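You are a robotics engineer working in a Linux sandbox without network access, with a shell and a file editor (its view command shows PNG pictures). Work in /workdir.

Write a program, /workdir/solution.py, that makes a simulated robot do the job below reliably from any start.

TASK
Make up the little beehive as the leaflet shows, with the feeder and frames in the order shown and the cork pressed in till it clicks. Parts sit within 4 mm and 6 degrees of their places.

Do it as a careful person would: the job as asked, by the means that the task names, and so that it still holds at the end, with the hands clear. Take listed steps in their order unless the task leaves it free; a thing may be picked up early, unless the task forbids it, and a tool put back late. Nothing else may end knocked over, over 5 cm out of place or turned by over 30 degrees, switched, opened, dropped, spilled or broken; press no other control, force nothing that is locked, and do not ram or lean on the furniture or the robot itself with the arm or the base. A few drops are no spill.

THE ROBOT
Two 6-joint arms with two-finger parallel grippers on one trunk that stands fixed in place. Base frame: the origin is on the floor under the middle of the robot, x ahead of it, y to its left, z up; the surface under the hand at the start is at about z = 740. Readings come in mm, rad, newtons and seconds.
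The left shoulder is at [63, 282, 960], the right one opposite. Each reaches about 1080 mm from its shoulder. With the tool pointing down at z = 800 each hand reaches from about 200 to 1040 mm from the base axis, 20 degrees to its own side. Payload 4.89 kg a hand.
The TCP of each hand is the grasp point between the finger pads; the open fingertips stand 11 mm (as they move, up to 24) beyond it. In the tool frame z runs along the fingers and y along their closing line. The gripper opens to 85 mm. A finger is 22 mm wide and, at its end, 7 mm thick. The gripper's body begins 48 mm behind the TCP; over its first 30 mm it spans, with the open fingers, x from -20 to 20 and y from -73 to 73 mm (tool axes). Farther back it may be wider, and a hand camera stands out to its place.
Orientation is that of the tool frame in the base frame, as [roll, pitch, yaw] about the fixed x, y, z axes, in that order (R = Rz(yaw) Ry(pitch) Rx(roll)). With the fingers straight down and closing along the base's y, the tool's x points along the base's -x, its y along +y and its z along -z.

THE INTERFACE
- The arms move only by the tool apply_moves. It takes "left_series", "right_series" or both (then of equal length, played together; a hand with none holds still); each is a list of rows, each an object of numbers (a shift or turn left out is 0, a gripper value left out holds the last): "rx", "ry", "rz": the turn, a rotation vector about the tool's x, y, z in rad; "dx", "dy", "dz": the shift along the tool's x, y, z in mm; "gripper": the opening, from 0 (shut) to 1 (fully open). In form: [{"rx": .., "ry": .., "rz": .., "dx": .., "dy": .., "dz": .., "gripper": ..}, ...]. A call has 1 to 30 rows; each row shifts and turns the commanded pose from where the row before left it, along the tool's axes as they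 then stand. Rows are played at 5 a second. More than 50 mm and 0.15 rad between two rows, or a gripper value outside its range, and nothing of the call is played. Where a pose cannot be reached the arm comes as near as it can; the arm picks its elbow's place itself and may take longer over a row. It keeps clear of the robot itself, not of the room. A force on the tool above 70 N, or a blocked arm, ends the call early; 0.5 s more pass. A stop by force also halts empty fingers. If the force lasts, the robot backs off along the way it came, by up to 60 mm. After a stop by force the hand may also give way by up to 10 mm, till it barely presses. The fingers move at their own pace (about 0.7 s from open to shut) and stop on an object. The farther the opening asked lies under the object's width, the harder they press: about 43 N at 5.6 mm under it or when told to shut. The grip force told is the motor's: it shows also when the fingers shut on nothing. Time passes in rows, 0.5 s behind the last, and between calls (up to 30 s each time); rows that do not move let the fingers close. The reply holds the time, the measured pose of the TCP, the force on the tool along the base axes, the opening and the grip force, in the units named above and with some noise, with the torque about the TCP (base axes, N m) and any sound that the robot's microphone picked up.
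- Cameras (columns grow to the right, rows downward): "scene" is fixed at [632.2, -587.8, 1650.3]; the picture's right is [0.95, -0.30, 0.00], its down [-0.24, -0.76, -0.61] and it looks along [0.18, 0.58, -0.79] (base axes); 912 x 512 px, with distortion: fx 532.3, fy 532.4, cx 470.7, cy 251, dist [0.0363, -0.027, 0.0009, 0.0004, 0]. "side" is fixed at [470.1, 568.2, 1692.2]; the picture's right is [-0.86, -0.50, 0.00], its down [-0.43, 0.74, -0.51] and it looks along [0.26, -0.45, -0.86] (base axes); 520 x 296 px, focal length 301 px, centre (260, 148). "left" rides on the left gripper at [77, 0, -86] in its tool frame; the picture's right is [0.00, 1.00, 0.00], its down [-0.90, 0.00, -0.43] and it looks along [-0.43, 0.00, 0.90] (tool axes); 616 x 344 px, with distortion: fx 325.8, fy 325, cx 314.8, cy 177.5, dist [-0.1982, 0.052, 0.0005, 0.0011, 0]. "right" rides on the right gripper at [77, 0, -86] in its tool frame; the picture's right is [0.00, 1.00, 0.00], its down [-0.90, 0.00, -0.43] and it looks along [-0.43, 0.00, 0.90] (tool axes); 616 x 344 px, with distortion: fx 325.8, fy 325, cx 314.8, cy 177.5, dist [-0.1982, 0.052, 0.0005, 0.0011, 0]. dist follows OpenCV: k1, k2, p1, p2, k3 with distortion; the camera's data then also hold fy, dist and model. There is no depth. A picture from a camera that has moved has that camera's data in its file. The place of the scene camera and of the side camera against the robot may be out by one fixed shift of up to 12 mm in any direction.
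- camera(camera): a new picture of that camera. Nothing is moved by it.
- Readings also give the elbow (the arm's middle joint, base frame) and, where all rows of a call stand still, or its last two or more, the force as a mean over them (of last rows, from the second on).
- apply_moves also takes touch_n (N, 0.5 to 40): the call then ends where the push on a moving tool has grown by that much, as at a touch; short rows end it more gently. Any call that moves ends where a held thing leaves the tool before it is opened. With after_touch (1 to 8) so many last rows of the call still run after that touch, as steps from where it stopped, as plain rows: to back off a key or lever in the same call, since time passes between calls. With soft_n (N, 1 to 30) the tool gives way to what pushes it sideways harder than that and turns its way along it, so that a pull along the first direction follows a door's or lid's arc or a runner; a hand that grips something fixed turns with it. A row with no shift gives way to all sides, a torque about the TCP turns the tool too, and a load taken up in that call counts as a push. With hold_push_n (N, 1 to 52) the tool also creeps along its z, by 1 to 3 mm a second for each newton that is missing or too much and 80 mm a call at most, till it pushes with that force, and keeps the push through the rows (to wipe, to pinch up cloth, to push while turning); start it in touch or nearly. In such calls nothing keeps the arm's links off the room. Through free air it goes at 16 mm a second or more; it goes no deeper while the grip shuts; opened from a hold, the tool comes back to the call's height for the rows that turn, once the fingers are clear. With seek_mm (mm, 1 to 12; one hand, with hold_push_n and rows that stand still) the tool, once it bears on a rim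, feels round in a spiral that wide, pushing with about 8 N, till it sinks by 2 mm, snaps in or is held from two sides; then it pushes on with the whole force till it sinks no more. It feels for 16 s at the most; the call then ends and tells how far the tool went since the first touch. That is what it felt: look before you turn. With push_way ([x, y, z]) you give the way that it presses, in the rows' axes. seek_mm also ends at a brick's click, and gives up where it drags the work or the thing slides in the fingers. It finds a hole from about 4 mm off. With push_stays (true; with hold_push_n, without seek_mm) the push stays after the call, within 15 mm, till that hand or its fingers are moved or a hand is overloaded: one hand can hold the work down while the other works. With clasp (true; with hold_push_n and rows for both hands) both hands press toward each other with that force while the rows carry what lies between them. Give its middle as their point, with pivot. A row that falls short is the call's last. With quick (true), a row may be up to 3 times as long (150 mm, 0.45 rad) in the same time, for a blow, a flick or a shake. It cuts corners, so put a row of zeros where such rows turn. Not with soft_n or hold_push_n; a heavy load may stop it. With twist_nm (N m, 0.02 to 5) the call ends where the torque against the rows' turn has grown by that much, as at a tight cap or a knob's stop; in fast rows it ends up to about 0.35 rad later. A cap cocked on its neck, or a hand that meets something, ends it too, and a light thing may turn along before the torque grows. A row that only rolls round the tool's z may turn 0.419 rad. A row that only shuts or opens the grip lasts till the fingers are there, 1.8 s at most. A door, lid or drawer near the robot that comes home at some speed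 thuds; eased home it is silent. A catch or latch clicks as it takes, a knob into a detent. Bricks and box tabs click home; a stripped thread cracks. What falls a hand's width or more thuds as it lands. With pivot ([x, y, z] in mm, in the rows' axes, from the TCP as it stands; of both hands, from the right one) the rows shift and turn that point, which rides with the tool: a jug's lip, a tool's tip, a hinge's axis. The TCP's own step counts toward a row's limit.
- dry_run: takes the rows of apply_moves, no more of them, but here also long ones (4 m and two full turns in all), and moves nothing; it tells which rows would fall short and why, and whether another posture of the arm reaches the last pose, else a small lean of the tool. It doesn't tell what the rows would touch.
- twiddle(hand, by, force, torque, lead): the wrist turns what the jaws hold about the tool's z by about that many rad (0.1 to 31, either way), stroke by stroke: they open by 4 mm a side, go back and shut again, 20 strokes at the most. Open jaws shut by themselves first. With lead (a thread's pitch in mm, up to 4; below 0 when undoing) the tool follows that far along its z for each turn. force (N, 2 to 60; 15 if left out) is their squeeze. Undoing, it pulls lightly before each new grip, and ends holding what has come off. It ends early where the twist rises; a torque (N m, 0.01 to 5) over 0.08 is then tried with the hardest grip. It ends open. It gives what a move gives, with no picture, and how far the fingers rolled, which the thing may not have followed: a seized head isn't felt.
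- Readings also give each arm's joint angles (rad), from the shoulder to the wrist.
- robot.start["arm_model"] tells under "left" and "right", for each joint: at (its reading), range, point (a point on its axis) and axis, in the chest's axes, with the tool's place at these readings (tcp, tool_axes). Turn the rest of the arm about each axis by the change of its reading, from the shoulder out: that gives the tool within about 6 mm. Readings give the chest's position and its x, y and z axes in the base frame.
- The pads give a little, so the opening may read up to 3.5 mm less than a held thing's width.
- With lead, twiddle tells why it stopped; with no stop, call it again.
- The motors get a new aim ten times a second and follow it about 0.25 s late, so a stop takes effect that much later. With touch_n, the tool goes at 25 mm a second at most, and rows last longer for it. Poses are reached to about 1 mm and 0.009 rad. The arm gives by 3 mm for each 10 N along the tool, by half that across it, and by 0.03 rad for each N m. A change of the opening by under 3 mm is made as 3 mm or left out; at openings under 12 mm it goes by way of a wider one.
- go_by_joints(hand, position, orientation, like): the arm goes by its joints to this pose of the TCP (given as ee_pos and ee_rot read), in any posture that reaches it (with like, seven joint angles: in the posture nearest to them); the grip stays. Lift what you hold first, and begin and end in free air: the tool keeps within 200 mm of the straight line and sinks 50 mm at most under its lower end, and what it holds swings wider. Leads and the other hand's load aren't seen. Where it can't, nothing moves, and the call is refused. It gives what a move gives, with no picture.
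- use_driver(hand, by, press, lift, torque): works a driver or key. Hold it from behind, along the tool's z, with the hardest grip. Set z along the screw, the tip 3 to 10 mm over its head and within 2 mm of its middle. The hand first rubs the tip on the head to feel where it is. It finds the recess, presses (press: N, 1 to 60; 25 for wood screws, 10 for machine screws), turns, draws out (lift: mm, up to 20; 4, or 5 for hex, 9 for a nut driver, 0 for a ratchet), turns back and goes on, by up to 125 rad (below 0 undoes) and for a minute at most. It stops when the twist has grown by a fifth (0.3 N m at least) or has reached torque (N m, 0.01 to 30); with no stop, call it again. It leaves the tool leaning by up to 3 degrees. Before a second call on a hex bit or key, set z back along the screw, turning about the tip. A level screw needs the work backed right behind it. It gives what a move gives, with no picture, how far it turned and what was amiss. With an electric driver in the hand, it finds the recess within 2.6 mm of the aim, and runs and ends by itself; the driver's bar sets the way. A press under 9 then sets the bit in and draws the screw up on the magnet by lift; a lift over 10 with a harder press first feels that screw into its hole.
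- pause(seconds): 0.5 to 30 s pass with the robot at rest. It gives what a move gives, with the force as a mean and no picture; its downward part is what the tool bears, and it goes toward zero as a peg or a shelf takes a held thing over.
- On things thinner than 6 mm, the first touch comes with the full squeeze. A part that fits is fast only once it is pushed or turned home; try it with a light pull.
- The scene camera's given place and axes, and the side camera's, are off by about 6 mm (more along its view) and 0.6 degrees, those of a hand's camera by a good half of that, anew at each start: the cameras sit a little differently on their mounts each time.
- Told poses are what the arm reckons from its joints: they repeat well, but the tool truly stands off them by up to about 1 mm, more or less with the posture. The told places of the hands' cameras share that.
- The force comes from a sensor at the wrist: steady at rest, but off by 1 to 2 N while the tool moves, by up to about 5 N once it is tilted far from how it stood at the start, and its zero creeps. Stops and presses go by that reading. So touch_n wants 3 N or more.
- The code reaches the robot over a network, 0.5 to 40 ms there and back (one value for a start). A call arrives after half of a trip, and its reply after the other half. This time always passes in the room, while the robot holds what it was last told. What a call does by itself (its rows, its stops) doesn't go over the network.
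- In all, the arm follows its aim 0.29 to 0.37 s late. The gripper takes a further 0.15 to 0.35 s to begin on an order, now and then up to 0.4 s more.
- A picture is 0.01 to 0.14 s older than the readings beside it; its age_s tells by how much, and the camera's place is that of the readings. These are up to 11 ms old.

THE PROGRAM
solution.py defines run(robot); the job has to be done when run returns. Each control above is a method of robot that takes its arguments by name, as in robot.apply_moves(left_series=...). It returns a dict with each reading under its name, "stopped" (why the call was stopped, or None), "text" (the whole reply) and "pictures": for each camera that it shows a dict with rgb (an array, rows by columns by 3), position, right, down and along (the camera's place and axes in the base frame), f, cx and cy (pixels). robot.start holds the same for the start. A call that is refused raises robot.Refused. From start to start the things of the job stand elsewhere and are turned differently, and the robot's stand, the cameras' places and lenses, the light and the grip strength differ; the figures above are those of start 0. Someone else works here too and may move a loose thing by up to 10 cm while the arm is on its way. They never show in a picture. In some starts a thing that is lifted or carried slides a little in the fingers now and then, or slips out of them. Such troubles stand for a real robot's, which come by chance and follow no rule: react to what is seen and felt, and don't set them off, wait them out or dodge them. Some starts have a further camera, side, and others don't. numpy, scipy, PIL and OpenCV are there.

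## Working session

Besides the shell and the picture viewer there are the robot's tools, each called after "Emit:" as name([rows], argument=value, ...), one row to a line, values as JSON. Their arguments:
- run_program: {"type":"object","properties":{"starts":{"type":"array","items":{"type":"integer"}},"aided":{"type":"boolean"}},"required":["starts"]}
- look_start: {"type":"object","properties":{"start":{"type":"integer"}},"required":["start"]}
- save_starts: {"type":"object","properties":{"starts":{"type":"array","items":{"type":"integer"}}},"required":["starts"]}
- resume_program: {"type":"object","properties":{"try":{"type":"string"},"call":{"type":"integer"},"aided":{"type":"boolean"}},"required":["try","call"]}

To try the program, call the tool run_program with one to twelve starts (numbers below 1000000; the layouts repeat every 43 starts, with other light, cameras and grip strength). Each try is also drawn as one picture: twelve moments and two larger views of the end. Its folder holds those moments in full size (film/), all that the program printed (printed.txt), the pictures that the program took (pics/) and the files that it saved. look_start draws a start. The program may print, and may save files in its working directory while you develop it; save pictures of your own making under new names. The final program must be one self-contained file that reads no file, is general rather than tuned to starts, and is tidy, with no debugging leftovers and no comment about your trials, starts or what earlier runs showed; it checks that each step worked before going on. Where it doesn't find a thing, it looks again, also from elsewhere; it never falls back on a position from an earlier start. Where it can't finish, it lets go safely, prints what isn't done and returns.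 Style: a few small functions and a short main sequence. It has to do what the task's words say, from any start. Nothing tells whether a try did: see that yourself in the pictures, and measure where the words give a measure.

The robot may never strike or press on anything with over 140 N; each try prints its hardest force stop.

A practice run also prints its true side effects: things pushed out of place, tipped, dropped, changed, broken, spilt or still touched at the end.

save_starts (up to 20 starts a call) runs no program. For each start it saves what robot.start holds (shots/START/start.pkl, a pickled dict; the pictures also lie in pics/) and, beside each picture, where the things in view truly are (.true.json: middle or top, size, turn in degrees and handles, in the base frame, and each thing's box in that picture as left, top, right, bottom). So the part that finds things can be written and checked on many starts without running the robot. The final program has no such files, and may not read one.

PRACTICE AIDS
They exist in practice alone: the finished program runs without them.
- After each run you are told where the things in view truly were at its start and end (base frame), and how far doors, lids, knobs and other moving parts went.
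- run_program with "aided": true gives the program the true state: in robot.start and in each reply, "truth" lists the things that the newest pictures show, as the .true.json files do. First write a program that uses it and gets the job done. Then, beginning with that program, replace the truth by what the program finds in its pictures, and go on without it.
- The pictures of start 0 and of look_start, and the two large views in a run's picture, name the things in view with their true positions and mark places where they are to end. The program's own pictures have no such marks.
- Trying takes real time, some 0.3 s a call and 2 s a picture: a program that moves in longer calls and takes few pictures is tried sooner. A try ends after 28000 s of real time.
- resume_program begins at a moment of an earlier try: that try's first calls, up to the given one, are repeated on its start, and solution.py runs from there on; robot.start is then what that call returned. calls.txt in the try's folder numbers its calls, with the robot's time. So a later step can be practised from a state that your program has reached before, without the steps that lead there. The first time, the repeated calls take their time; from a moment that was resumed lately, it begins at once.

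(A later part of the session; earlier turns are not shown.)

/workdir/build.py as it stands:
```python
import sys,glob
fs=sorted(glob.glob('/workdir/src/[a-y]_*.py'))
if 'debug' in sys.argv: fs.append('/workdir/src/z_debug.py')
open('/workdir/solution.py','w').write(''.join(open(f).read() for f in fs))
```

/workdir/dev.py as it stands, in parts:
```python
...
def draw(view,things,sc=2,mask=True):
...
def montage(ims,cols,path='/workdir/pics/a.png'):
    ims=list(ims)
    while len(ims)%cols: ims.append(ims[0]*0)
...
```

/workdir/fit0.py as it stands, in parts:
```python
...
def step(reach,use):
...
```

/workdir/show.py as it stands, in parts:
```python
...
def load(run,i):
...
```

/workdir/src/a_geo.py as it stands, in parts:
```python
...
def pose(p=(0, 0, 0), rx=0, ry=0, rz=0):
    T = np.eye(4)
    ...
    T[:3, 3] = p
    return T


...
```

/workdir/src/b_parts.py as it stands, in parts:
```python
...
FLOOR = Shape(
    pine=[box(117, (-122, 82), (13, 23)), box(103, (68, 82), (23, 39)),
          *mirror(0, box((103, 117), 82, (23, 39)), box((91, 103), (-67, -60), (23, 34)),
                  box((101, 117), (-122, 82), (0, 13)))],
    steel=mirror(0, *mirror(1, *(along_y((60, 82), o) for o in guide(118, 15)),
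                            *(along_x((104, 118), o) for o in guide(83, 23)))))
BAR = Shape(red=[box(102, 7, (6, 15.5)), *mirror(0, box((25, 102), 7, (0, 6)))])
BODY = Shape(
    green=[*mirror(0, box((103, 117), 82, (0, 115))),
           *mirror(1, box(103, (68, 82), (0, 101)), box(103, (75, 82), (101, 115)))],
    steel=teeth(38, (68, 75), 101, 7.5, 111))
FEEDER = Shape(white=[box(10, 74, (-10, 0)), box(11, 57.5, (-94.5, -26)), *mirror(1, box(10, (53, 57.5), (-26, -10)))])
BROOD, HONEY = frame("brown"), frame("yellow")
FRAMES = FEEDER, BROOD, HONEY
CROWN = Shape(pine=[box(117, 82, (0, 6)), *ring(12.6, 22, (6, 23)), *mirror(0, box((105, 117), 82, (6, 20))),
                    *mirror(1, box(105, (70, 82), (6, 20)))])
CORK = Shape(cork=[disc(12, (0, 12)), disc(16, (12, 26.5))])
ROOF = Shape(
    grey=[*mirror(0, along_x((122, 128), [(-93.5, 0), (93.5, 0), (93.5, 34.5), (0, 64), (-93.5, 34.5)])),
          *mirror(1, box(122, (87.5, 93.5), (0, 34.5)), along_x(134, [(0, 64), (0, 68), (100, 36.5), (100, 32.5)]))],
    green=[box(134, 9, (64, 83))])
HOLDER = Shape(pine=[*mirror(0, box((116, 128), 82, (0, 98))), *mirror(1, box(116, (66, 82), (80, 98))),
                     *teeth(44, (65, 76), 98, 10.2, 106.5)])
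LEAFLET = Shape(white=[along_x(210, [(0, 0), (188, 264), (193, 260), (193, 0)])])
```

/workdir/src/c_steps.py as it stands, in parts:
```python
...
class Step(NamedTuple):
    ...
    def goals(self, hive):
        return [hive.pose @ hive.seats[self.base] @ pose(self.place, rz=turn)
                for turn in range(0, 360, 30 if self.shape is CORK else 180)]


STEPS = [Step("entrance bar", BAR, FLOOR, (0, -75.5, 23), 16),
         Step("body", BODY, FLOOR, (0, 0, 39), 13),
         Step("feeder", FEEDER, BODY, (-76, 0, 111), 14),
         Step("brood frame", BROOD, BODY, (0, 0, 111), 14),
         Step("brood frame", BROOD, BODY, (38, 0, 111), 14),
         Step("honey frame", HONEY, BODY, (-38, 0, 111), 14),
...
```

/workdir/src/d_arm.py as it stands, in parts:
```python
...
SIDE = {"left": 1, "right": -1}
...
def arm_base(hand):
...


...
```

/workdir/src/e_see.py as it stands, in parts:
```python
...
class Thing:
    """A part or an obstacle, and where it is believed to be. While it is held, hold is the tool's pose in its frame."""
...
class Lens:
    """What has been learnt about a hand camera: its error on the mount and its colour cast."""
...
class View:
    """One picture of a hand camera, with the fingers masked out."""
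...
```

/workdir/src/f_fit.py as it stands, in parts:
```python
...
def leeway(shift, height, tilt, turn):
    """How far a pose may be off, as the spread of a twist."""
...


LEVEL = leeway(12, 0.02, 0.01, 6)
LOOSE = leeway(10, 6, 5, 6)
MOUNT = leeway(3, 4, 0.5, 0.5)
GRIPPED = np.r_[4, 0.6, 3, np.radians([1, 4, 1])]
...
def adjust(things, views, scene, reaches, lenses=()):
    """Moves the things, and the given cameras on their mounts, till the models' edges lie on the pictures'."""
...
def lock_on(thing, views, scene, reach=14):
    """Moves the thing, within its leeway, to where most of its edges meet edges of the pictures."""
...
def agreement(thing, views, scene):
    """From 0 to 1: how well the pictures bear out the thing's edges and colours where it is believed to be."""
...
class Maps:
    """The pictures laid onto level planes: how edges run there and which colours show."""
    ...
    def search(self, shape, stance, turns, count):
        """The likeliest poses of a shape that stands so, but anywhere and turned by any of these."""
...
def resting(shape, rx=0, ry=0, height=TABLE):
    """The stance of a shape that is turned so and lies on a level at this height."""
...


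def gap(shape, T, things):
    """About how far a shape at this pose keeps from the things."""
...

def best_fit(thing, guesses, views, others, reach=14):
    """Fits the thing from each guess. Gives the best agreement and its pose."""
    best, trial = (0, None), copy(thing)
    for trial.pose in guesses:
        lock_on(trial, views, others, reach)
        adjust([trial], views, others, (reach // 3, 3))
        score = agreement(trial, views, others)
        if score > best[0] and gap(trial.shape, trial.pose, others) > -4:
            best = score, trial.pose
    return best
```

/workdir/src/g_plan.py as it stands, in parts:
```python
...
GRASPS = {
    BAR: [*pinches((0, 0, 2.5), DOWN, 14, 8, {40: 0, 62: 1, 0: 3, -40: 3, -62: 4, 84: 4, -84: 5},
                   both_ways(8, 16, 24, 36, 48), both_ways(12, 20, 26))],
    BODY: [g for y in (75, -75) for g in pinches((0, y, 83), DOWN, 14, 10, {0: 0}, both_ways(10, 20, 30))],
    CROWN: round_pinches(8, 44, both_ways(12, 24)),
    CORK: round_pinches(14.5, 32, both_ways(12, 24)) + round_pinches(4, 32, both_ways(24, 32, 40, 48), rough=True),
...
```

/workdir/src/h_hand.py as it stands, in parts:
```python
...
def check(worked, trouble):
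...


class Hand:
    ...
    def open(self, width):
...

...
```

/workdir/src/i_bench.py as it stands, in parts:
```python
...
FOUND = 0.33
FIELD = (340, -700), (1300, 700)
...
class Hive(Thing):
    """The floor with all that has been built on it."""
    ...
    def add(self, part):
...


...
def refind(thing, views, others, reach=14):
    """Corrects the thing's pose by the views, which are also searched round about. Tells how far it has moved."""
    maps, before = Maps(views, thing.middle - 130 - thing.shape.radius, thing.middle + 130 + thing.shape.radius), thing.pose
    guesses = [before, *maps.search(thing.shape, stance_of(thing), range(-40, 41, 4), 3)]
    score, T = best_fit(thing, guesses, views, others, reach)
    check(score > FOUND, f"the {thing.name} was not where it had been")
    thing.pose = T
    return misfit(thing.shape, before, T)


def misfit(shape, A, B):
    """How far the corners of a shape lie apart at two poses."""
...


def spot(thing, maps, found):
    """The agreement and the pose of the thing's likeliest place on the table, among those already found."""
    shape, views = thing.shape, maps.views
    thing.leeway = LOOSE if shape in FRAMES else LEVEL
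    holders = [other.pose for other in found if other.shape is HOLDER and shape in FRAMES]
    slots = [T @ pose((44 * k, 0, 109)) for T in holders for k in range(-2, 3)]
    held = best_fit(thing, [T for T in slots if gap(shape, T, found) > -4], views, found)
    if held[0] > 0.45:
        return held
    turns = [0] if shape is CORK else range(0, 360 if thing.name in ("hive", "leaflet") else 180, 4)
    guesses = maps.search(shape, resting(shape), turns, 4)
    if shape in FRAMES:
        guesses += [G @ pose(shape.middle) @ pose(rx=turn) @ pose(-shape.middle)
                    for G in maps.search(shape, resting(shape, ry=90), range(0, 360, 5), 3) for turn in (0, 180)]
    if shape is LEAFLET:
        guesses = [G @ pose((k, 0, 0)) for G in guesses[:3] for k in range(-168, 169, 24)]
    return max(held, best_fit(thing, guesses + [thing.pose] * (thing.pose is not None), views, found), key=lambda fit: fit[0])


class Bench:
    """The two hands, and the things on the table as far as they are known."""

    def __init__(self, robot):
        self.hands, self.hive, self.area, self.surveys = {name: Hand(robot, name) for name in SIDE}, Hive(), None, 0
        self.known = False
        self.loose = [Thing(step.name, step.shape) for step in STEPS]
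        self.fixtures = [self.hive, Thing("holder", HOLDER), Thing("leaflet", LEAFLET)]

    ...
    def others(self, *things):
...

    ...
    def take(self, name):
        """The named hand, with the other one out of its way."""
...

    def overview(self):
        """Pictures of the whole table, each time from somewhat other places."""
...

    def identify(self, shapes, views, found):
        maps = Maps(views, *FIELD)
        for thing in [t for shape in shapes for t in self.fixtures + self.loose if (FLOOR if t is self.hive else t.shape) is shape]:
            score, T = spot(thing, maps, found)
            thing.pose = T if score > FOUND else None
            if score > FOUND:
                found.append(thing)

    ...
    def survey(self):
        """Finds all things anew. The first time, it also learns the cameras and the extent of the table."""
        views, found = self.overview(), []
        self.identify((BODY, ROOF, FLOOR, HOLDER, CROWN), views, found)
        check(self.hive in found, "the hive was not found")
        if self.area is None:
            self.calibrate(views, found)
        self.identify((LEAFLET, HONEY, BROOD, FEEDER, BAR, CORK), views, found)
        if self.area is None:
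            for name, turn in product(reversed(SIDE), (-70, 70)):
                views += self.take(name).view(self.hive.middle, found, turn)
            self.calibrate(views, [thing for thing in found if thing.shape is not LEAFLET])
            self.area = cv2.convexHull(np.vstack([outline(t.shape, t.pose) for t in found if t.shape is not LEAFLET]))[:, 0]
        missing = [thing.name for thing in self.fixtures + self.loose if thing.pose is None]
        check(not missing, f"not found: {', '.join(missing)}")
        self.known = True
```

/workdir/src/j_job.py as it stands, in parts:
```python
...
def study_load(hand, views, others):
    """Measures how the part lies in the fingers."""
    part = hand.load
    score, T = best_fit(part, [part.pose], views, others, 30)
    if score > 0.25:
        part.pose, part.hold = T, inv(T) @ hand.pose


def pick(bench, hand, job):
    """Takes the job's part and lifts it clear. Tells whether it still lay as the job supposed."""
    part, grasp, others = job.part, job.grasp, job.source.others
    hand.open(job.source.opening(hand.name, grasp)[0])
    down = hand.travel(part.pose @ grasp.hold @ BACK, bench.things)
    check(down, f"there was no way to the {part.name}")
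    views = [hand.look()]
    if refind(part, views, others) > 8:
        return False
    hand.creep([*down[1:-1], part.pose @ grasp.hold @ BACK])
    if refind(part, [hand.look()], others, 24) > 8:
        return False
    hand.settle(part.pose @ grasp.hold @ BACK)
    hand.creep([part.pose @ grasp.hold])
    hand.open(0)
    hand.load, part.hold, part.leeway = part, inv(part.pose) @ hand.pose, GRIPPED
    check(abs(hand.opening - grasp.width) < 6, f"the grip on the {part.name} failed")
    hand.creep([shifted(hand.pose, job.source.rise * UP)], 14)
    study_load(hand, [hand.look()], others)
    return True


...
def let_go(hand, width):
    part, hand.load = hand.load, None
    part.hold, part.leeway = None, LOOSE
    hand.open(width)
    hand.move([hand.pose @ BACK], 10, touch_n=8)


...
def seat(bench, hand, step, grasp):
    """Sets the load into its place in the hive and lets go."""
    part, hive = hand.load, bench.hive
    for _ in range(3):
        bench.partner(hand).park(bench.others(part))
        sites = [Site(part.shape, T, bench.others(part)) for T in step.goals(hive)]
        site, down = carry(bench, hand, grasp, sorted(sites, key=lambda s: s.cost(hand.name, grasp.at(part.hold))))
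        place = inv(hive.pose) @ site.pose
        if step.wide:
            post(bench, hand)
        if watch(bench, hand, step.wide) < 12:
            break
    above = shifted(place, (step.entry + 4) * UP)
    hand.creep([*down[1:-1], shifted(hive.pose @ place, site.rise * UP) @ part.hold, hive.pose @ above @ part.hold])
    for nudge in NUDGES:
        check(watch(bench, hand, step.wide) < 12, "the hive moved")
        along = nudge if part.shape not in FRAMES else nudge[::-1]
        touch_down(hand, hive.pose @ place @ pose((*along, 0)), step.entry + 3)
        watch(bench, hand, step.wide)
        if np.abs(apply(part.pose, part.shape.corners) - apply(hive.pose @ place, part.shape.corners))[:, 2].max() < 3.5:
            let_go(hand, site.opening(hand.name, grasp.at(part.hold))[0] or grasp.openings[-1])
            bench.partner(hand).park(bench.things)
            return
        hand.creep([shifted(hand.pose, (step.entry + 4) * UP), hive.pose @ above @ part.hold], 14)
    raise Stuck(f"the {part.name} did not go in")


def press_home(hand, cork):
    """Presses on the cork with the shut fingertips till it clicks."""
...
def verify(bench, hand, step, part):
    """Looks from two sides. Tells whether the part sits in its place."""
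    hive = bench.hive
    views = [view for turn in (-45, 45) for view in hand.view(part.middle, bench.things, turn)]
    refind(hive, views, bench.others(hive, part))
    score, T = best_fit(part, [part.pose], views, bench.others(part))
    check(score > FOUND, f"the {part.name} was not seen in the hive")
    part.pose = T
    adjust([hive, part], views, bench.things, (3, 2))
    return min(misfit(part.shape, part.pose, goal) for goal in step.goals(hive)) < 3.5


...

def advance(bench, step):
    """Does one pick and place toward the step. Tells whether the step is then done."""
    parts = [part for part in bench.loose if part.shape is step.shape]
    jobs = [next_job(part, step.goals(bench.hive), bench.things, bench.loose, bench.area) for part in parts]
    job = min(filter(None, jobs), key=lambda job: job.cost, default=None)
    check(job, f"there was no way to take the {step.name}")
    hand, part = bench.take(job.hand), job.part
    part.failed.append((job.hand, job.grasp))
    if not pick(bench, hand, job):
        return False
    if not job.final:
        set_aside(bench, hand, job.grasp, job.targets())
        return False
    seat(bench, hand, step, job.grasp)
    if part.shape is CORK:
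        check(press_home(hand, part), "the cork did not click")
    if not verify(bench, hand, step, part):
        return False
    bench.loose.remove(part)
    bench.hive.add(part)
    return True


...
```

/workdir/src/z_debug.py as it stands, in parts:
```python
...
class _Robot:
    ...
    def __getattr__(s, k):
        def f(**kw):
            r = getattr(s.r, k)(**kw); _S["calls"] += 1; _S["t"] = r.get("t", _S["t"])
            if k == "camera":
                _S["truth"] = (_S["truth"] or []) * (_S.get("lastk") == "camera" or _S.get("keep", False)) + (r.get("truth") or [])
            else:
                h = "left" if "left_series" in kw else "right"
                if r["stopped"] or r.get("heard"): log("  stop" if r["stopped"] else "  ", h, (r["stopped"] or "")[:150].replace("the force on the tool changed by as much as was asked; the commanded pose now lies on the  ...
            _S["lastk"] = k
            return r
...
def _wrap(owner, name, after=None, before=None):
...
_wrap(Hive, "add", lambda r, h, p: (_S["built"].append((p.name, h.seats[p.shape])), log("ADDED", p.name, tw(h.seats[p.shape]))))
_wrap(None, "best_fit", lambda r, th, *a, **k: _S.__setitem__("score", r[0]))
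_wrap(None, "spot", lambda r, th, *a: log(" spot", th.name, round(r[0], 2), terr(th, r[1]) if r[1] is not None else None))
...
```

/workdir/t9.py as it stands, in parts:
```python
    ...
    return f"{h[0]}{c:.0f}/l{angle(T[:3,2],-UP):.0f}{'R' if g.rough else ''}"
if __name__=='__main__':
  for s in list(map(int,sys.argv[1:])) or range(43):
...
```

```bash
cd /workdir; cut -c1-210 runs/011_start18/log.txt | head -90; tail -1 runs/011_start18/log.txt
cat > rv.py <<'E'
# rv.py RUNDIR scale cols n... : montage of recorded views with believed poses (state just before the view was used; 'a' suffix = state at next view)
from dev import *
SHN={'hive':FLOOR,'holder':HOLDER,'leaflet':LEAFLET,**{s.name:s.shape for s in STEPS}}
def runviews(run):
    return pickle.load(open(glob.glob(f'/workdir/runs/{run}*/views.pkl')[0],'rb'))
def mkview(d):
    l=Lens(); l.mount,l.cast,l.doubt=d['lens']; pic={**d['pic'],'rgb':cv2.imdecode(d['pic']['rgb'],1)}
    v=View(pic,l,d['tool'],d['opening']); v.hand=d['hand']; return v
_H={}
def mkthings(d):
    out=[]
    for n,T,hold in d['things']:
        if n=='hive':
            k=tuple((m,U.tobytes()) for m,U in d['built'])
            if k not in _H:
                h=Hive(); h.pose=np.eye(4)
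                for m,U in d['built']: h.add(Thing(m,SHN[m],U))
                _H[k]=h
            t=copy(_H[k]); t.pose=T
        else:
            t=Thing(n,SHN[n],T); t.hold=hold
            if hold is not None: t.leeway=GRIPPED
        out.append(t)
    return out
if __name__=='__main__':
    D=runviews(sys.argv[1]); sc=float(sys.argv[2]); ims=[]
    for a in sys.argv[4:]:
        n=int(a.rstrip('ar')); d=D[n]; e=D[min(n+1,len(D)-1)] if 'a' in a else d
        th=mkthings(e)
        for t in th:
            if t.hold is not None and e['hand']==d['hand']: t.pose=d['tool']@inv(t.hold)
        im=draw(mkview(d),[] if 'r' in a else th,sc,'r' not in a); cv2.putText(im,f"{a} {d['hand']}",(5,20),0,.7,(0,255,255),2); ims.append(im)
    montage(ims,int(sys.argv[3]))
E
```

```text
[0 0s 0r] SURVEY
[22 43s 51r]  spot body 0.64 err[ 0.4 -3.1  0.5] y0.1 t0.0/0
[22 43s 51r]  spot roof 0.67 err[-1.  -1.2 -0. ] y0.2 t0.0/0
[22 43s 52r]  spot hive 0.73 err[-0.3 -2.3 -0. ] y-0.6 t0.0/0
[22 43s 53r]  spot holder 0.5 err[-0.5 -3.7  0.5] y-0.2 t0.0/0
[22 43s 54r]  spot crown board 0.7 err[-1.1 -2.6  0.5] y-0.2 t0.0/0
[22 43s 58r]  spot leaflet 0.62 err[ 1. -1. -1.] y-0.5 t0.0/0
[22 43s 58r]  spot honey frame 0.77 err[-0.6 -1.4  1. ] y-0.1 t0.7/0
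[22 43s 58r]  spot honey frame 0.81 err[-0.5 -0.9  1.3] y-0.1 t0.4/0
[22 43s 58r]  spot brood frame 0.74 err[-1.   1.9  1.1] y-0.1 t3.7/0
[22 43s 59r]  spot brood frame 0.7 err[-0.9 -1.8  1. ] y-0.2 t1.6/0
[22 43s 59r]  spot feeder 0.72 err[-0.4  1.8  1.6] y-0.5 t3.4/0
[22 43s 59r]  spot entrance bar 0.85 err[-0.6 -0.4 -0. ] y-0.3 t0.0/0
[22 43s 59r]  spot cork 0.84 err[-0.8 -0.1  0.3] y51.6 t0.0/0
[33 86s 109r] surveyed [('hive', 'err[-0.5  0.8  0. ] y-0.5 t0.0/0'), ('holder', 'err[-0.4  0.7  0.5] y-0.3 t0.0/0')] [array([ 3.2,  0.3, -6.1, -0.1, -0.1, -0. ]), array([ 2.1, -1.3, -1.2, -0.3,  0.2, -0.1])]
[33 86s 110r] PICK entrance bar left final cost 2.1 lean 0 hold [ 40.    0.   26.9 180.    0.    0. ] rise 24
[36 96s 123r]  refind entrance bar [12] 0.88 moved 0.8 err[ 0.4  0.5 -0. ] y-0.3 t0.0/0
[38 101s 128r]  refind entrance bar [13] 0.86 moved 0.6 err[ 0.5  1.  -0. ] y-0.3 t0.0/0
[45 111s 141r]  load [14] 0.73 d [-1.5 -0.4  4.  -0.3  0.   0.1] err[-0.1 -0.2 -3.6] y-0.3 t0.4/0 w 14.0
[47 115s 149r]  load [15] 0.78 d [ 0.6  0.6 -1.3  0.2  0.4 -0.1] err[-0.2  0.5 -2.3] y0.2 t0.4/0 w 14.0
[47 115s 149r]  refind hive [15] 0.81 moved 0.9 err[0.1 1.1 0. ] y-0.4 t0.0/0
[49 120s 160r]  load [16] 0.74 d [ 0.5 -0.  -0.3 -0.3 -0.2 -0.2] err[ 0.2  0.3 -2.8] y-0.1 t0.5/1 w 14.0
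[49 120s 161r]  refind hive [16] 0.7 moved 0.4 err[0.4 1.3 0. ] y-0.4 t0.0/0
[53 127s 172r]   stop left stopped in row 12 (left hand): the force on the tool changed by as much as was asked; the commanded pose now lies on the row's line, as far along as t  [488.6, 37.8, 790.5] [0.1, -0.9
[53 127s 172r]  down [-0.5  0.2 -1.6  0.1 -0.1 -0.3]
[54 127s 173r]  load [17] 0.72 d [-0.4  0.  -0.6  0.2 -1.3 -0.1] err[ 0.8 -0.8 -1. ] y0.4 t1.2/0 w 14.0
[54 127s 173r]  refind hive [17] 0.69 moved 0.6 err[0.5 0.9 0. ] y-0.4 t0.0/0
[60 140s 185r]  refind hive [18, 19] 0.79 moved 1.0 err[-0.   0.7  0. ] y-0.5 t0.0/0
[60 140s 185r] VERIFY entrance bar True 0.86 [-0.4 -0.3  0.3  0.1  0.1 -0.1] err[ 0.7 -0.3 -0.7] y0.4 t0.2/0
[60 140s 185r] ADDED entrance bar [  0.4 -75.2  23.3  -0.2   0.2 179.9]
[60 140s 185r] PICK body left final cost 0.3 lean 0 hold [ -0.   75.  107.4   0.  180.    0. ] rise 24
[63 146s 192r]  refind body [20] 0.76 moved 0.4 err[-0.1  0.6  0.5] y-0.1 t0.0/0
[65 148s 194r]  refind body [21] 0.74 moved 0.3 err[0.2 0.6 0.5] y-0.1 t0.0/0
[72 158s 205r]  load [22] 0.71 d [-0.   0.5  0.9 -0.3  0.3  0.3] err[ 0.6  0.1 -0.9] y-0.5 t0.4/1 w 14.0
[74 167s 219r]  post True [ 468. -220. 1090.]
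[76 167s 220r]  load [23, 24] 0.63 d [-1.5 -0.   0.2 -0.1 -0.6 -0.2] err[ 0.1  1.8 -0.7] y-0.3 t0.8/1 w 14.0
[76 167s 221r]  refind hive [23, 24] 0.77 moved 1.0 err[-0.4  1.3  0. ] y-0.6 t0.0/0
[79 172s 231r]  load [25, 26] 0.61 d [-0.2 -0.1  0.9  0.1  0.   0.1] err[ 0.8  2.5 -1. ] y0.1 t0.2/1 w 14.0
[79 172s 231r]  refind hive [25, 26] 0.43 moved 0.9 err[-0.4  1.7  0. ] y-0.4 t0.0/0
[83 179s 242r]   stop left stopped in row 11 (left hand): the force on the tool changed by as much as was asked; the commanded pose now lies on the row's line, as far along as t  [491.6, -1.8, 887.8] [0.1, -0.3
[83 179s 242r]  down [ 0.6 -0.8 -0.3 -0.4 -0.2 -0.1]
[85 179s 243r]  load [27, 28] 0.62 d [ 0.5  0.1 -0.1  0.2  0.  -0.1] err[ 0.7  2.1 -1.4] y-0.3 t0.6/0 w 14.0
[85 179s 243r]  refind hive [27, 28] 0.42 moved 0.5 err[-0.3  2.   0. ] y-0.5 t0.0/0
[93 203s 275r] STUCK the hive was not where it had been score 0.15 in ['do_step', 'advance', 'verify', 'refind']
[94 208s 282r] SURVEY
[111 233s 320r]  spot body 0.8 err[ 0.3  1.1 -0.4] y-0.3 t0.6/0
[111 233s 321r]  spot roof 0.8 err[-0.3  1.   0. ] y0.5 t0.0/0
[111 233s 322r]  spot hive 0.45 err[-0.3  0.6  0.1] y-0.4 t0.0/0
[111 233s 323r]  spot holder 0.58 err[0.1 0.6 0.5] y-0.2 t0.0/0
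[111 233s 324r]  spot crown board 0.85 err[-0.6  0.6  0.5] y0.1 t0.0/0
[111 233s 328r]  spot leaflet 0.63 err[ 1.6 -0.6 -1. ] y-0.5 t0.0/0
[111 233s 328r]  spot honey frame 0.76 err[-1.7  2.   2.3] y0.5 t2.9/0
[111 233s 328r]  spot honey frame 0.74 err[-0.4 -3.   1.1] y-0.2 t3.9/0
[111 233s 328r]  spot brood frame 0.77 err[-0.1  3.5  0.8] y-0.7 t3.6/0
[111 233s 328r]  spot brood frame 0.71 err[-0.7  0.9  1. ] y-0.3 t0.2/0
[111 233s 329r]  spot feeder 0.71 err[-0.9  0.4  1.8] y-0.3 t0.5/0
[111 233s 329r]  spot cork 0.83 err[-0.6  0.9  0.3] y50.8 t0.0/0
[111 233s 329r] surveyed [('hive', 'err[-0.3  0.6  0.1] y-0.4 t0.0/0'), ('holder', 'err[0.1 0.6 0.5] y-0.2 t0.0/0')] [array([ 3.2,  0.3, -6.1, -0.1, -0.1, -0. ]), array([ 2.1, -1.3, -1.2, -0.3,  0.2, -0.1])]
[111 233s 329r] PICK body right final cost 0.3 lean 1 hold [ -0.   75.  107.4   0.  180.    0. ] rise 32
[114 249s 348r]  refind body [39] 0.78 moved 0.6 err[-0.2  1.3 -0.4] y-0.3 t0.6/0
[116 252s 351r]  refind body [40] 0.77 moved 0.3 err[-0.4  1.2 -0.4] y-0.3 t0.6/0
[123 262s 370r]  load [41] 0.74 d [ 0.3  0.6 -0.9 -0.1 -0.2  0.1] err[-1.3  1.  -0.6] y0.4 t0.9/0 w 14.0
[125 269s 382r]  post True [ 470.  227. 1090.]
[127 269s 383r]  load [42, 43] 0.74 d [-0.1 -0.2  0.5 -0.   0.7  0.3] err[-0.3 -0.1 -0.6] y-0.6 t0.8/1 w 14.0
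[127 269s 383r]  refind hive [42, 43] 0.79 moved 2.4 err[-1.   1.1  0.1] y0.3 t0.0/0
[130 274s 396r]  load [44, 45] 0.69 d [-0.4 -0.  -0.1  0.  -0.   0.1] err[-0.2  0.7 -0.8] y-0.6 t0.4/0 w 14.0
[130 274s 396r]  refind hive [44, 45] 0.41 moved 0.2 err[-1.1  1.   0.1] y0.3 t0.0/0
[134 280s 407r]   stop right stopped in row 11 (right hand): the force on the tool changed by as much as was asked; the commanded pose now lies on the row's line, as far along as   [489.8, -1.2, 885.3] [0.2, -0
[134 280s 407r]  down [-0.2 -0.4  0.4 -0.4  0.1  0. ]
[136 280s 408r]  load [46, 47] 0.68 d [ 0.2 -0.2  0.2  0.1  0.1 -0. ] err[-0.1 -0.  -1.2] y-0.7 t0.5/0 w 14.0
[136 280s 409r]  refind hive [46, 47] 0.42 moved 0.8 err[-0.5  0.5  0.1] y0.3 t0.0/0
[143 301s 431r] STUCK the hive was not where it had been score 0.17 in ['do_step', 'advance', 'verify', 'refind']
[144 306s 437r] SURVEY
[161 333s 481r]  spot body 0.78 err[ 0.3  0.6 -0.2] y0.5 t0.5/0
[161 333s 482r]  spot roof 0.8 err[-0.3  1.1  0. ] y0.5 t0.0/0
[161 333s 483r]  spot hive 0.44 err[ -41.  -299.2   -0. ] y-16.7 t0.0/0
[161 333s 484r]  spot holder 0.55 err[0.  1.  0.5] y-0.3 t0.0/0
[161 333s 485r]  spot crown board 0 None
[161 333s 489r]  spot leaflet 0.62 err[ 1.4 -0.  -1. ] y-0.5 t0.0/0
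[161 333s 489r]  spot honey frame 0.78 err[0.1 0.3 1.1] y-0.4 t0.4/0
[161 333s 489r]  spot honey frame 0.79 err[-1.1  0.4  1.6] y-0.1 t0.4/0
[161 333s 490r]  spot brood frame 0.75 err[0.1 1.1 1.2] y-1.8 t2.0/0
[161 333s 490r]  spot brood frame 0.75 err[0.2 1.1 0.8] y-1.4 t1.9/0
[161 333s 490r]  spot feeder 0.66 err[-0.3  0.2  1.4] y-0.5 t0.5/0
[161 333s 490r]  spot cork 0.82 err[-0.5  1.2  0.3] y50.8 t0.0/0
[161 333s 490r] STUCK not found: crown board score 0.82 in ['run', 'run', 'do_step', 'survey']
[162 348s 505r] SURVEY
[179 374s 544r]  spot body 0.8 err[ 0.3  0.4 -0.2] y0.5 t0.5/0
[179 374s 545r]  spot roof 0.82 err[-0.3  1.1 -0. ] y0.5 t0.0/0
[179 374s 546r]  spot hive 0.43 err[ -40.7 -298.5   -0. ] y-17.1 t0.0/0
[288 630s 950r] END
```

```bash
cd /workdir; python - <<'E'
def sub(p,*pairs):
    s=open(p).read()
    for a,b in pairs:
        assert a in s,(p,a)
        s=s.replace(a,b)
    open(p,'w').write(s)
s=open('src/f_fit.py').read()
s=s[:s.index('def best_fit')]+'''def best_fit(thing, guesses, views, others, spread, reach=14):
    """Fits the thing from each guess, with this leeway. Gives the best agreement and its pose."""
    best, trial = (0, None), copy(thing)
    trial.leeway = spread
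    for trial.pose in guesses:
        lock_on(trial, views, others, reach)
        adjust([trial], views, others, (reach // 3, 3))
        score = agreement(trial, views, others)
        if score > best[0] and gap(trial.shape, trial.pose, others) > -4:
            best = score, trial.pose
    return best


def resting_fit(thing, guesses, views, others, reach=14):
    """The best fit at a guess's height and tilt, unless a part clearly lies otherwise."""
    level = best_fit(thing, guesses, views, others, LEVEL, reach)
    if thing.shape not in GRASPS or level[0] > 0.8:
        return level
    loose = best_fit(thing, guesses + [level[1]] * (level[1] is not None), views, others, LOOSE, reach)
    return loose if loose[0] > level[0] + 0.07 else level
'''
open('src/f_fit.py','w').write(s)
s=open('src/i_bench.py').read()
a=s.index('def spot('); b=s.index('class Bench')
s=s[:a]+'''def spot(thing, maps, found):
    """The agreement and the pose of the thing's likeliest place on the table, among those already found."""
    shape, views = thing.shape, maps.views
    holders = [other.pose for other in found if other.shape is HOLDER and shape in FRAMES]
    slots = [T @ pose((44 * k, 0, 109)) for T in holders for k in range(-2, 3)]
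    held = best_fit(thing, [T for T in slots if gap(shape, T, found) > -4], views, found, LEVEL)
    if held[0] > 0.45:
        return held
    turns = [0] if shape is CORK else range(0, 360 if thing.name in ("hive", "leaflet") else 180, 4)
    guesses = maps.search(shape, resting(shape), turns, 4)
    if shape in FRAMES:
        guesses += [G @ pose(shape.middle) @ pose(rx=turn) @ pose(-shape.middle)
                    for G in maps.search(shape, resting(shape, ry=90), range(0, 360, 5), 3) for turn in (0, 180)]
    if shape is LEAFLET:
        guesses = [G @ pose((k, 0, 0)) for G in guesses[:3] for k in range(-168, 169, 24)]
    guesses += [thing.pose] * (thing.pose is not None)
    return max(held, resting_fit(thing, guesses, views, found), key=lambda fit: fit[0])


'''+s[b:]
open('src/i_bench.py','w').write(s)
sub('src/i_bench.py',
('score, T = best_fit(thing, guesses, views, others, reach)','score, T = resting_fit(thing, guesses, views, others, reach)'),
('''    def identify(self, shapes, views, found):
        maps = Maps(views, *FIELD)
        for thing in [t for shape in shapes for t in self.fixtures + self.loose if (FLOOR if t is self.hive else t.shape) is shape]:
''','''    def unmoved(self, views):
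        """The things that the views plainly show where they were."""
        found = []
        for thing in self.things:
            score, T = best_fit(thing, [thing.pose], views, self.others(thing), SNUG)
            if score > (0.72 if thing.shape is BAR else 0.55):
                thing.pose = T
                found.append(thing)
        return found

    def identify(self, names, views, found):
        maps = Maps(views, *FIELD)
        for thing in [t for name in names for t in self.fixtures + self.loose if t.name == name and t not in found]:
'''),
('''        views, found = self.overview(), []
        self.identify((BODY, ROOF, FLOOR, HOLDER, CROWN), views, found)
''','''        views = self.overview()
        found = self.unmoved(views)
        self.identify(("body", "roof", "hive", "holder", "crown board"), views, found)
'''),
('self.identify((LEAFLET, HONEY, BROOD, FEEDER, BAR, CORK), views, found)','self.identify(("leaflet", "honey frame", "brood frame", "feeder", "entrance bar", "cork"), views, found)'))
sub('src/f_fit.py',('LOOSE = leeway(10, 6, 5, 6)\n','SNUG = leeway(2, 0.02, 0.01, 1)\nLOOSE = leeway(10, 6, 5, 6)\n'))
sub('src/j_job.py',
('best_fit(part, [part.pose], views, others, 30)','best_fit(part, [part.pose], views, others, GRIPPED, 30)'),
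('hand.load, part.hold, part.leeway = part, inv(part.pose) @ hand.pose, GRIPPED','hand.load, part.hold = part, inv(part.pose) @ hand.pose'),
('''    part, hand.load = hand.load, None
    part.hold, part.leeway = None, LOOSE
''','''    hand.load.hold = hand.load = None
'''),
('''    refind(hive, views, bench.others(hive, part))
    score, T = best_fit(part, [part.pose], views, bench.others(part))
    check(score > FOUND, f"the {part.name} was not seen in the hive")
    part.pose = T
    adjust([hive, part], views, bench.things, (3, 2))
    return min(misfit(part.shape, part.pose, goal) for goal in step.goals(hive)) < 3.5
''','''    refind(hive, views, bench.others(hive))
    score, T = resting_fit(part, [step.nearest(hive, part)], views, bench.others(part))
    check(score > FOUND, f"the {part.name} was not seen in its place")
    part.pose = T
    return step.miss(hive, part) < 3.5
'''),
(s0:='''    parts = [part for part in bench.loose if part.shape is step.shape]
''',s0+'''    for part in parts:
        if step.miss(bench.hive, part) < 3.5:
            return finish(bench, bench.take(min(SIDE, key=lambda name: norm(part.middle - arm_base(name)))), step, part)
'''),
('''    if not pick(bench, hand, job):
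        return False
''','''    if not pick(bench, hand, job):
        part.failed.pop()
        return False
'''),
('''    if part.shape is CORK:
        check(press_home(hand, part), "the cork did not click")
    if not verify(bench, hand, step, part):
        return False
    bench.loose.remove(part)
    bench.hive.add(part)
    return True
''','''    return finish(bench, hand, step, part)
'''),
('''def advance(''','''def finish(bench, hand, step, part):
    """Counts a part that has been put in to the hive, if it sits well."""
    if part.shape is CORK:
        check(press_home(hand, part), "the cork did not click")
    if not verify(bench, hand, step, part):
        return False
    bench.loose.remove(part)
    bench.hive.add(part)
    return True


def advance('''),
('[:, 2].max() < 3.5:','[:, 2].max() < 5:'))
sub('src/c_steps.py',('''else 180)]
''','''else 180)]

    def nearest(self, hive, part):
        return min(self.goals(hive), key=lambda goal: norm(goal - part.pose))

    def miss(self, hive, part):
        return misfit(self.shape, part.pose, self.nearest(hive, part))
'''))
sub('src/z_debug.py',('(r["stopped"] or "")[:150].replace("the force on the tool changed by as much as was asked; the commanded pose now lies on the row\'s line, as far along as the tool got", "touch")','(r["stopped"] or "").replace("the force on the tool changed by as much as was asked; the commanded pose now lies on the row\'s line, as far along as the tool got", "touch").replace("stopped in ", "").replace(f"({h} hand)", "")[:150]'),
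('_wrap(None, "best_fit", lambda r, th, *a, **k: _S.__setitem__("score", r[0]))','for _n in ("best_fit", "resting_fit"): _wrap(None, _n, lambda r, th, *a, **k: _S.__setitem__("score", r[0]))'))
E
cat > ed.py <<'E'
def sub(p,*pairs):
    p='/workdir/src/'+p; s=open(p).read()
    for a,b in pairs:
        assert a in s,(p,a)
        s=s.replace(a,b)
    open(p,'w').write(s)
def between(p,a,b,new):
    "replace from a up to (not including) b; b=None: to the end"
    p='/workdir/src/'+p; s=open(p).read(); i=s.index(a); j=s.index(b,i+1) if b else len(s)
    open(p,'w').write(s[:i]+new+s[j:])
E
python build.py debug
```

```text
(no output)
```

Emit:
run_program(starts=[18,3,14], aided=true)

```text
start 18: the program ran to its end; ended at 1697 s after 903 calls; force stops 0; side effects: none; picture: runs/012_start18/film.png
truly, at the start (base frame, mm): hive floor middle [550.0, 2.0, 766.0], turned -85.0 degrees; entrance bar middle [844.0, 33.0, 748.0], turned 87.0 degrees; hive body middle [553.0, 347.0, 797.0], turned -91.0 degrees; frame feeder middle [754.0, 259.0, 801.0], turned -94.0 degrees; honey frame middle [761.0, 347.0, 800.0], turned -94.0 degrees; brood frame middle [764.0, 391.0, 800.0], turned -94.0 degrees; brood frame middle [751.0, 215.0, 800.0], turned -94.0 degrees; honey frame middle [757.0, 303.0, 800.0], turned -94.0 degrees; crown board middle [525.0, -309.0, 751.0], turned 77.0 degrees; hive roof middle [747.0, -309.0, 782.0], turned -90.0 degrees; cork stopper middle [781.0, -8.0, 753.0], turned -51.0 degrees; frame holder middle [757.0, 303.0, 793.0], turned -94.0 degrees
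truly, at the end (base frame, mm): hive floor middle [545.0, 0.0, 766.0], turned -87.0 degrees; entrance bar middle [487.0, -4.0, 772.0], turned 93.0 degrees; hive body middle [562.0, 0.0, 837.0], turned -87.0 degrees; frame feeder middle [515.0, 253.0, 787.0], turned -180.0 degrees; honey frame middle [761.0, 347.0, 800.0], turned -94.0 degrees; brood frame middle [764.0, 391.0, 800.0], turned -94.0 degrees; brood frame middle [751.0, 215.0, 800.0], turned -94.0 degrees; honey frame middle [757.0, 303.0, 800.0], turned -94.0 degrees; crown board middle [525.0, -309.0, 751.0], turned 77.0 degrees; hive roof middle [747.0, -309.0, 782.0], turned -90.0 degrees; cork stopper middle [781.0, -8.0, 753.0], turned -51.0 degrees
Not done: feeder, brood frame, brood frame, honey frame, honey frame, crown board, cork, roof (the hive was not where it had been).
built 2 views 278 stucks ['the hive was not where it had been', 'the hive was not where it had been', 'the hive was not where it had been', 'the feeder did not go in', 'the feeder did not go in', 'something was in the way']

start 3: the program ran to its end; ended at 702 s after 359 calls; force stops 0; side effects: none; picture: runs/012_start3/film.png
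truly, at the start (base frame, mm): hive floor middle [599.0, -156.0, 766.0], turned 96.0 degrees; entrance bar middle [755.0, -105.0, 748.0], turned -90.0 degrees; hive body middle [547.0, 120.0, 797.0], turned -90.0 degrees; frame feeder middle [851.0, -206.0, 787.0], turned -2.0 degrees; honey frame middle [740.0, 199.0, 800.0], turned -83.0 degrees; brood frame middle [735.0, 243.0, 800.0], turned -83.0 degrees; brood frame middle [757.0, 69.0, 800.0], turned -83.0 degrees; honey frame middle [746.0, 156.0, 800.0], turned -83.0 degrees; crown board middle [521.0, -448.0, 751.0], turned 75.0 degrees; hive roof middle [761.0, -455.0, 782.0], turned -86.0 degrees; cork stopper middle [801.0, -208.0, 753.0], turned 129.0 degrees; frame holder middle [746.0, 156.0, 793.0], turned -83.0 degrees
truly, at the end (base frame, mm): hive floor middle [599.0, -156.0, 766.0], turned 96.0 degrees; entrance bar middle [656.0, -151.0, 772.0], turned -84.0 degrees; hive body middle [582.0, -158.0, 837.0], turned -84.0 degrees; frame feeder middle [589.0, -234.0, 844.0], turned -84.0 degrees; honey frame middle [740.0, 199.0, 800.0], turned -83.0 degrees; brood frame middle [735.0, 243.0, 800.0], turned -83.0 degrees; brood frame middle [757.0, 69.0, 800.0], turned -83.0 degrees; honey frame middle [746.0, 156.0, 800.0], turned -83.0 degrees; crown board middle [521.0, -448.0, 751.0], turned 75.0 degrees; hive roof middle [761.0, -455.0, 782.0], turned -86.0 degrees; cork stopper middle [801.0, -208.0, 753.0], turned 129.0 degrees
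Not done: brood frame, brood frame, honey frame, honey frame, crown board, cork, roof (there was no way to take the brood frame).
built 3 views 141 stucks ['not found: leaflet', 'not found: leaflet', 'the hive was not where it had been', 'there was no way to set the body down', 'there was no way to take the brood frame', 'there was no way to take the brood frame']

start 14: the program ran to its end; ended at 1455 s after 788 calls; force stops 0; side effects: none; picture: runs/012_start14/film.png
truly, at the start (base frame, mm): hive floor middle [651.0, -132.0, 766.0], turned -82.0 degrees; entrance bar middle [868.0, -68.0, 748.0], turned 138.0 degrees; hive body middle [622.0, 199.0, 797.0], turned -90.0 degrees; frame feeder middle [844.0, 145.0, 801.0], turned -82.0 degrees; honey frame middle [831.0, 232.0, 800.0], turned -82.0 degrees; brood frame middle [825.0, 275.0, 800.0], turned -82.0 degrees; brood frame middle [850.0, 101.0, 800.0], turned -82.0 degrees; honey frame middle [837.0, 188.0, 800.0], turned -82.0 degrees; crown board middle [631.0, -442.0, 751.0], turned -75.0 degrees; hive roof middle [864.0, -432.0, 782.0], turned -92.0 degrees; cork stopper middle [876.0, -195.0, 753.0], turned 104.0 degrees; frame holder middle [837.0, 188.0, 793.0], turned -82.0 degrees
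truly, at the end (base frame, mm): hive floor middle [658.0, -135.0, 766.0], turned -79.0 degrees; entrance bar middle [600.0, -145.0, 772.0], turned -79.0 degrees; hive body middle [675.0, -133.0, 837.0], turned -79.0 degrees; frame feeder middle [688.0, -208.0, 844.0], turned 101.0 degrees; honey frame middle [831.0, 232.0, 800.0], turned -82.0 degrees; brood frame middle [825.0, 275.0, 800.0], turned -82.0 degrees; brood frame middle [850.0, 101.0, 800.0], turned -82.0 degrees; honey frame middle [837.0, 188.0, 800.0], turned -82.0 degrees; crown board middle [631.0, -442.0, 751.0], turned -75.0 degrees; hive roof middle [864.0, -432.0, 782.0], turned -92.0 degrees; cork stopper middle [876.0, -195.0, 753.0], turned 104.0 degrees
Not done: brood frame, brood frame, honey frame, honey frame, crown board, cork, roof (there was no way to take the brood frame).
built 3 views 265 stucks ['something was in the way', 'something was in the way', 'something was in the way', 'the feeder did not go in', 'the feeder did not go in', 'the feeder did not go in']
```

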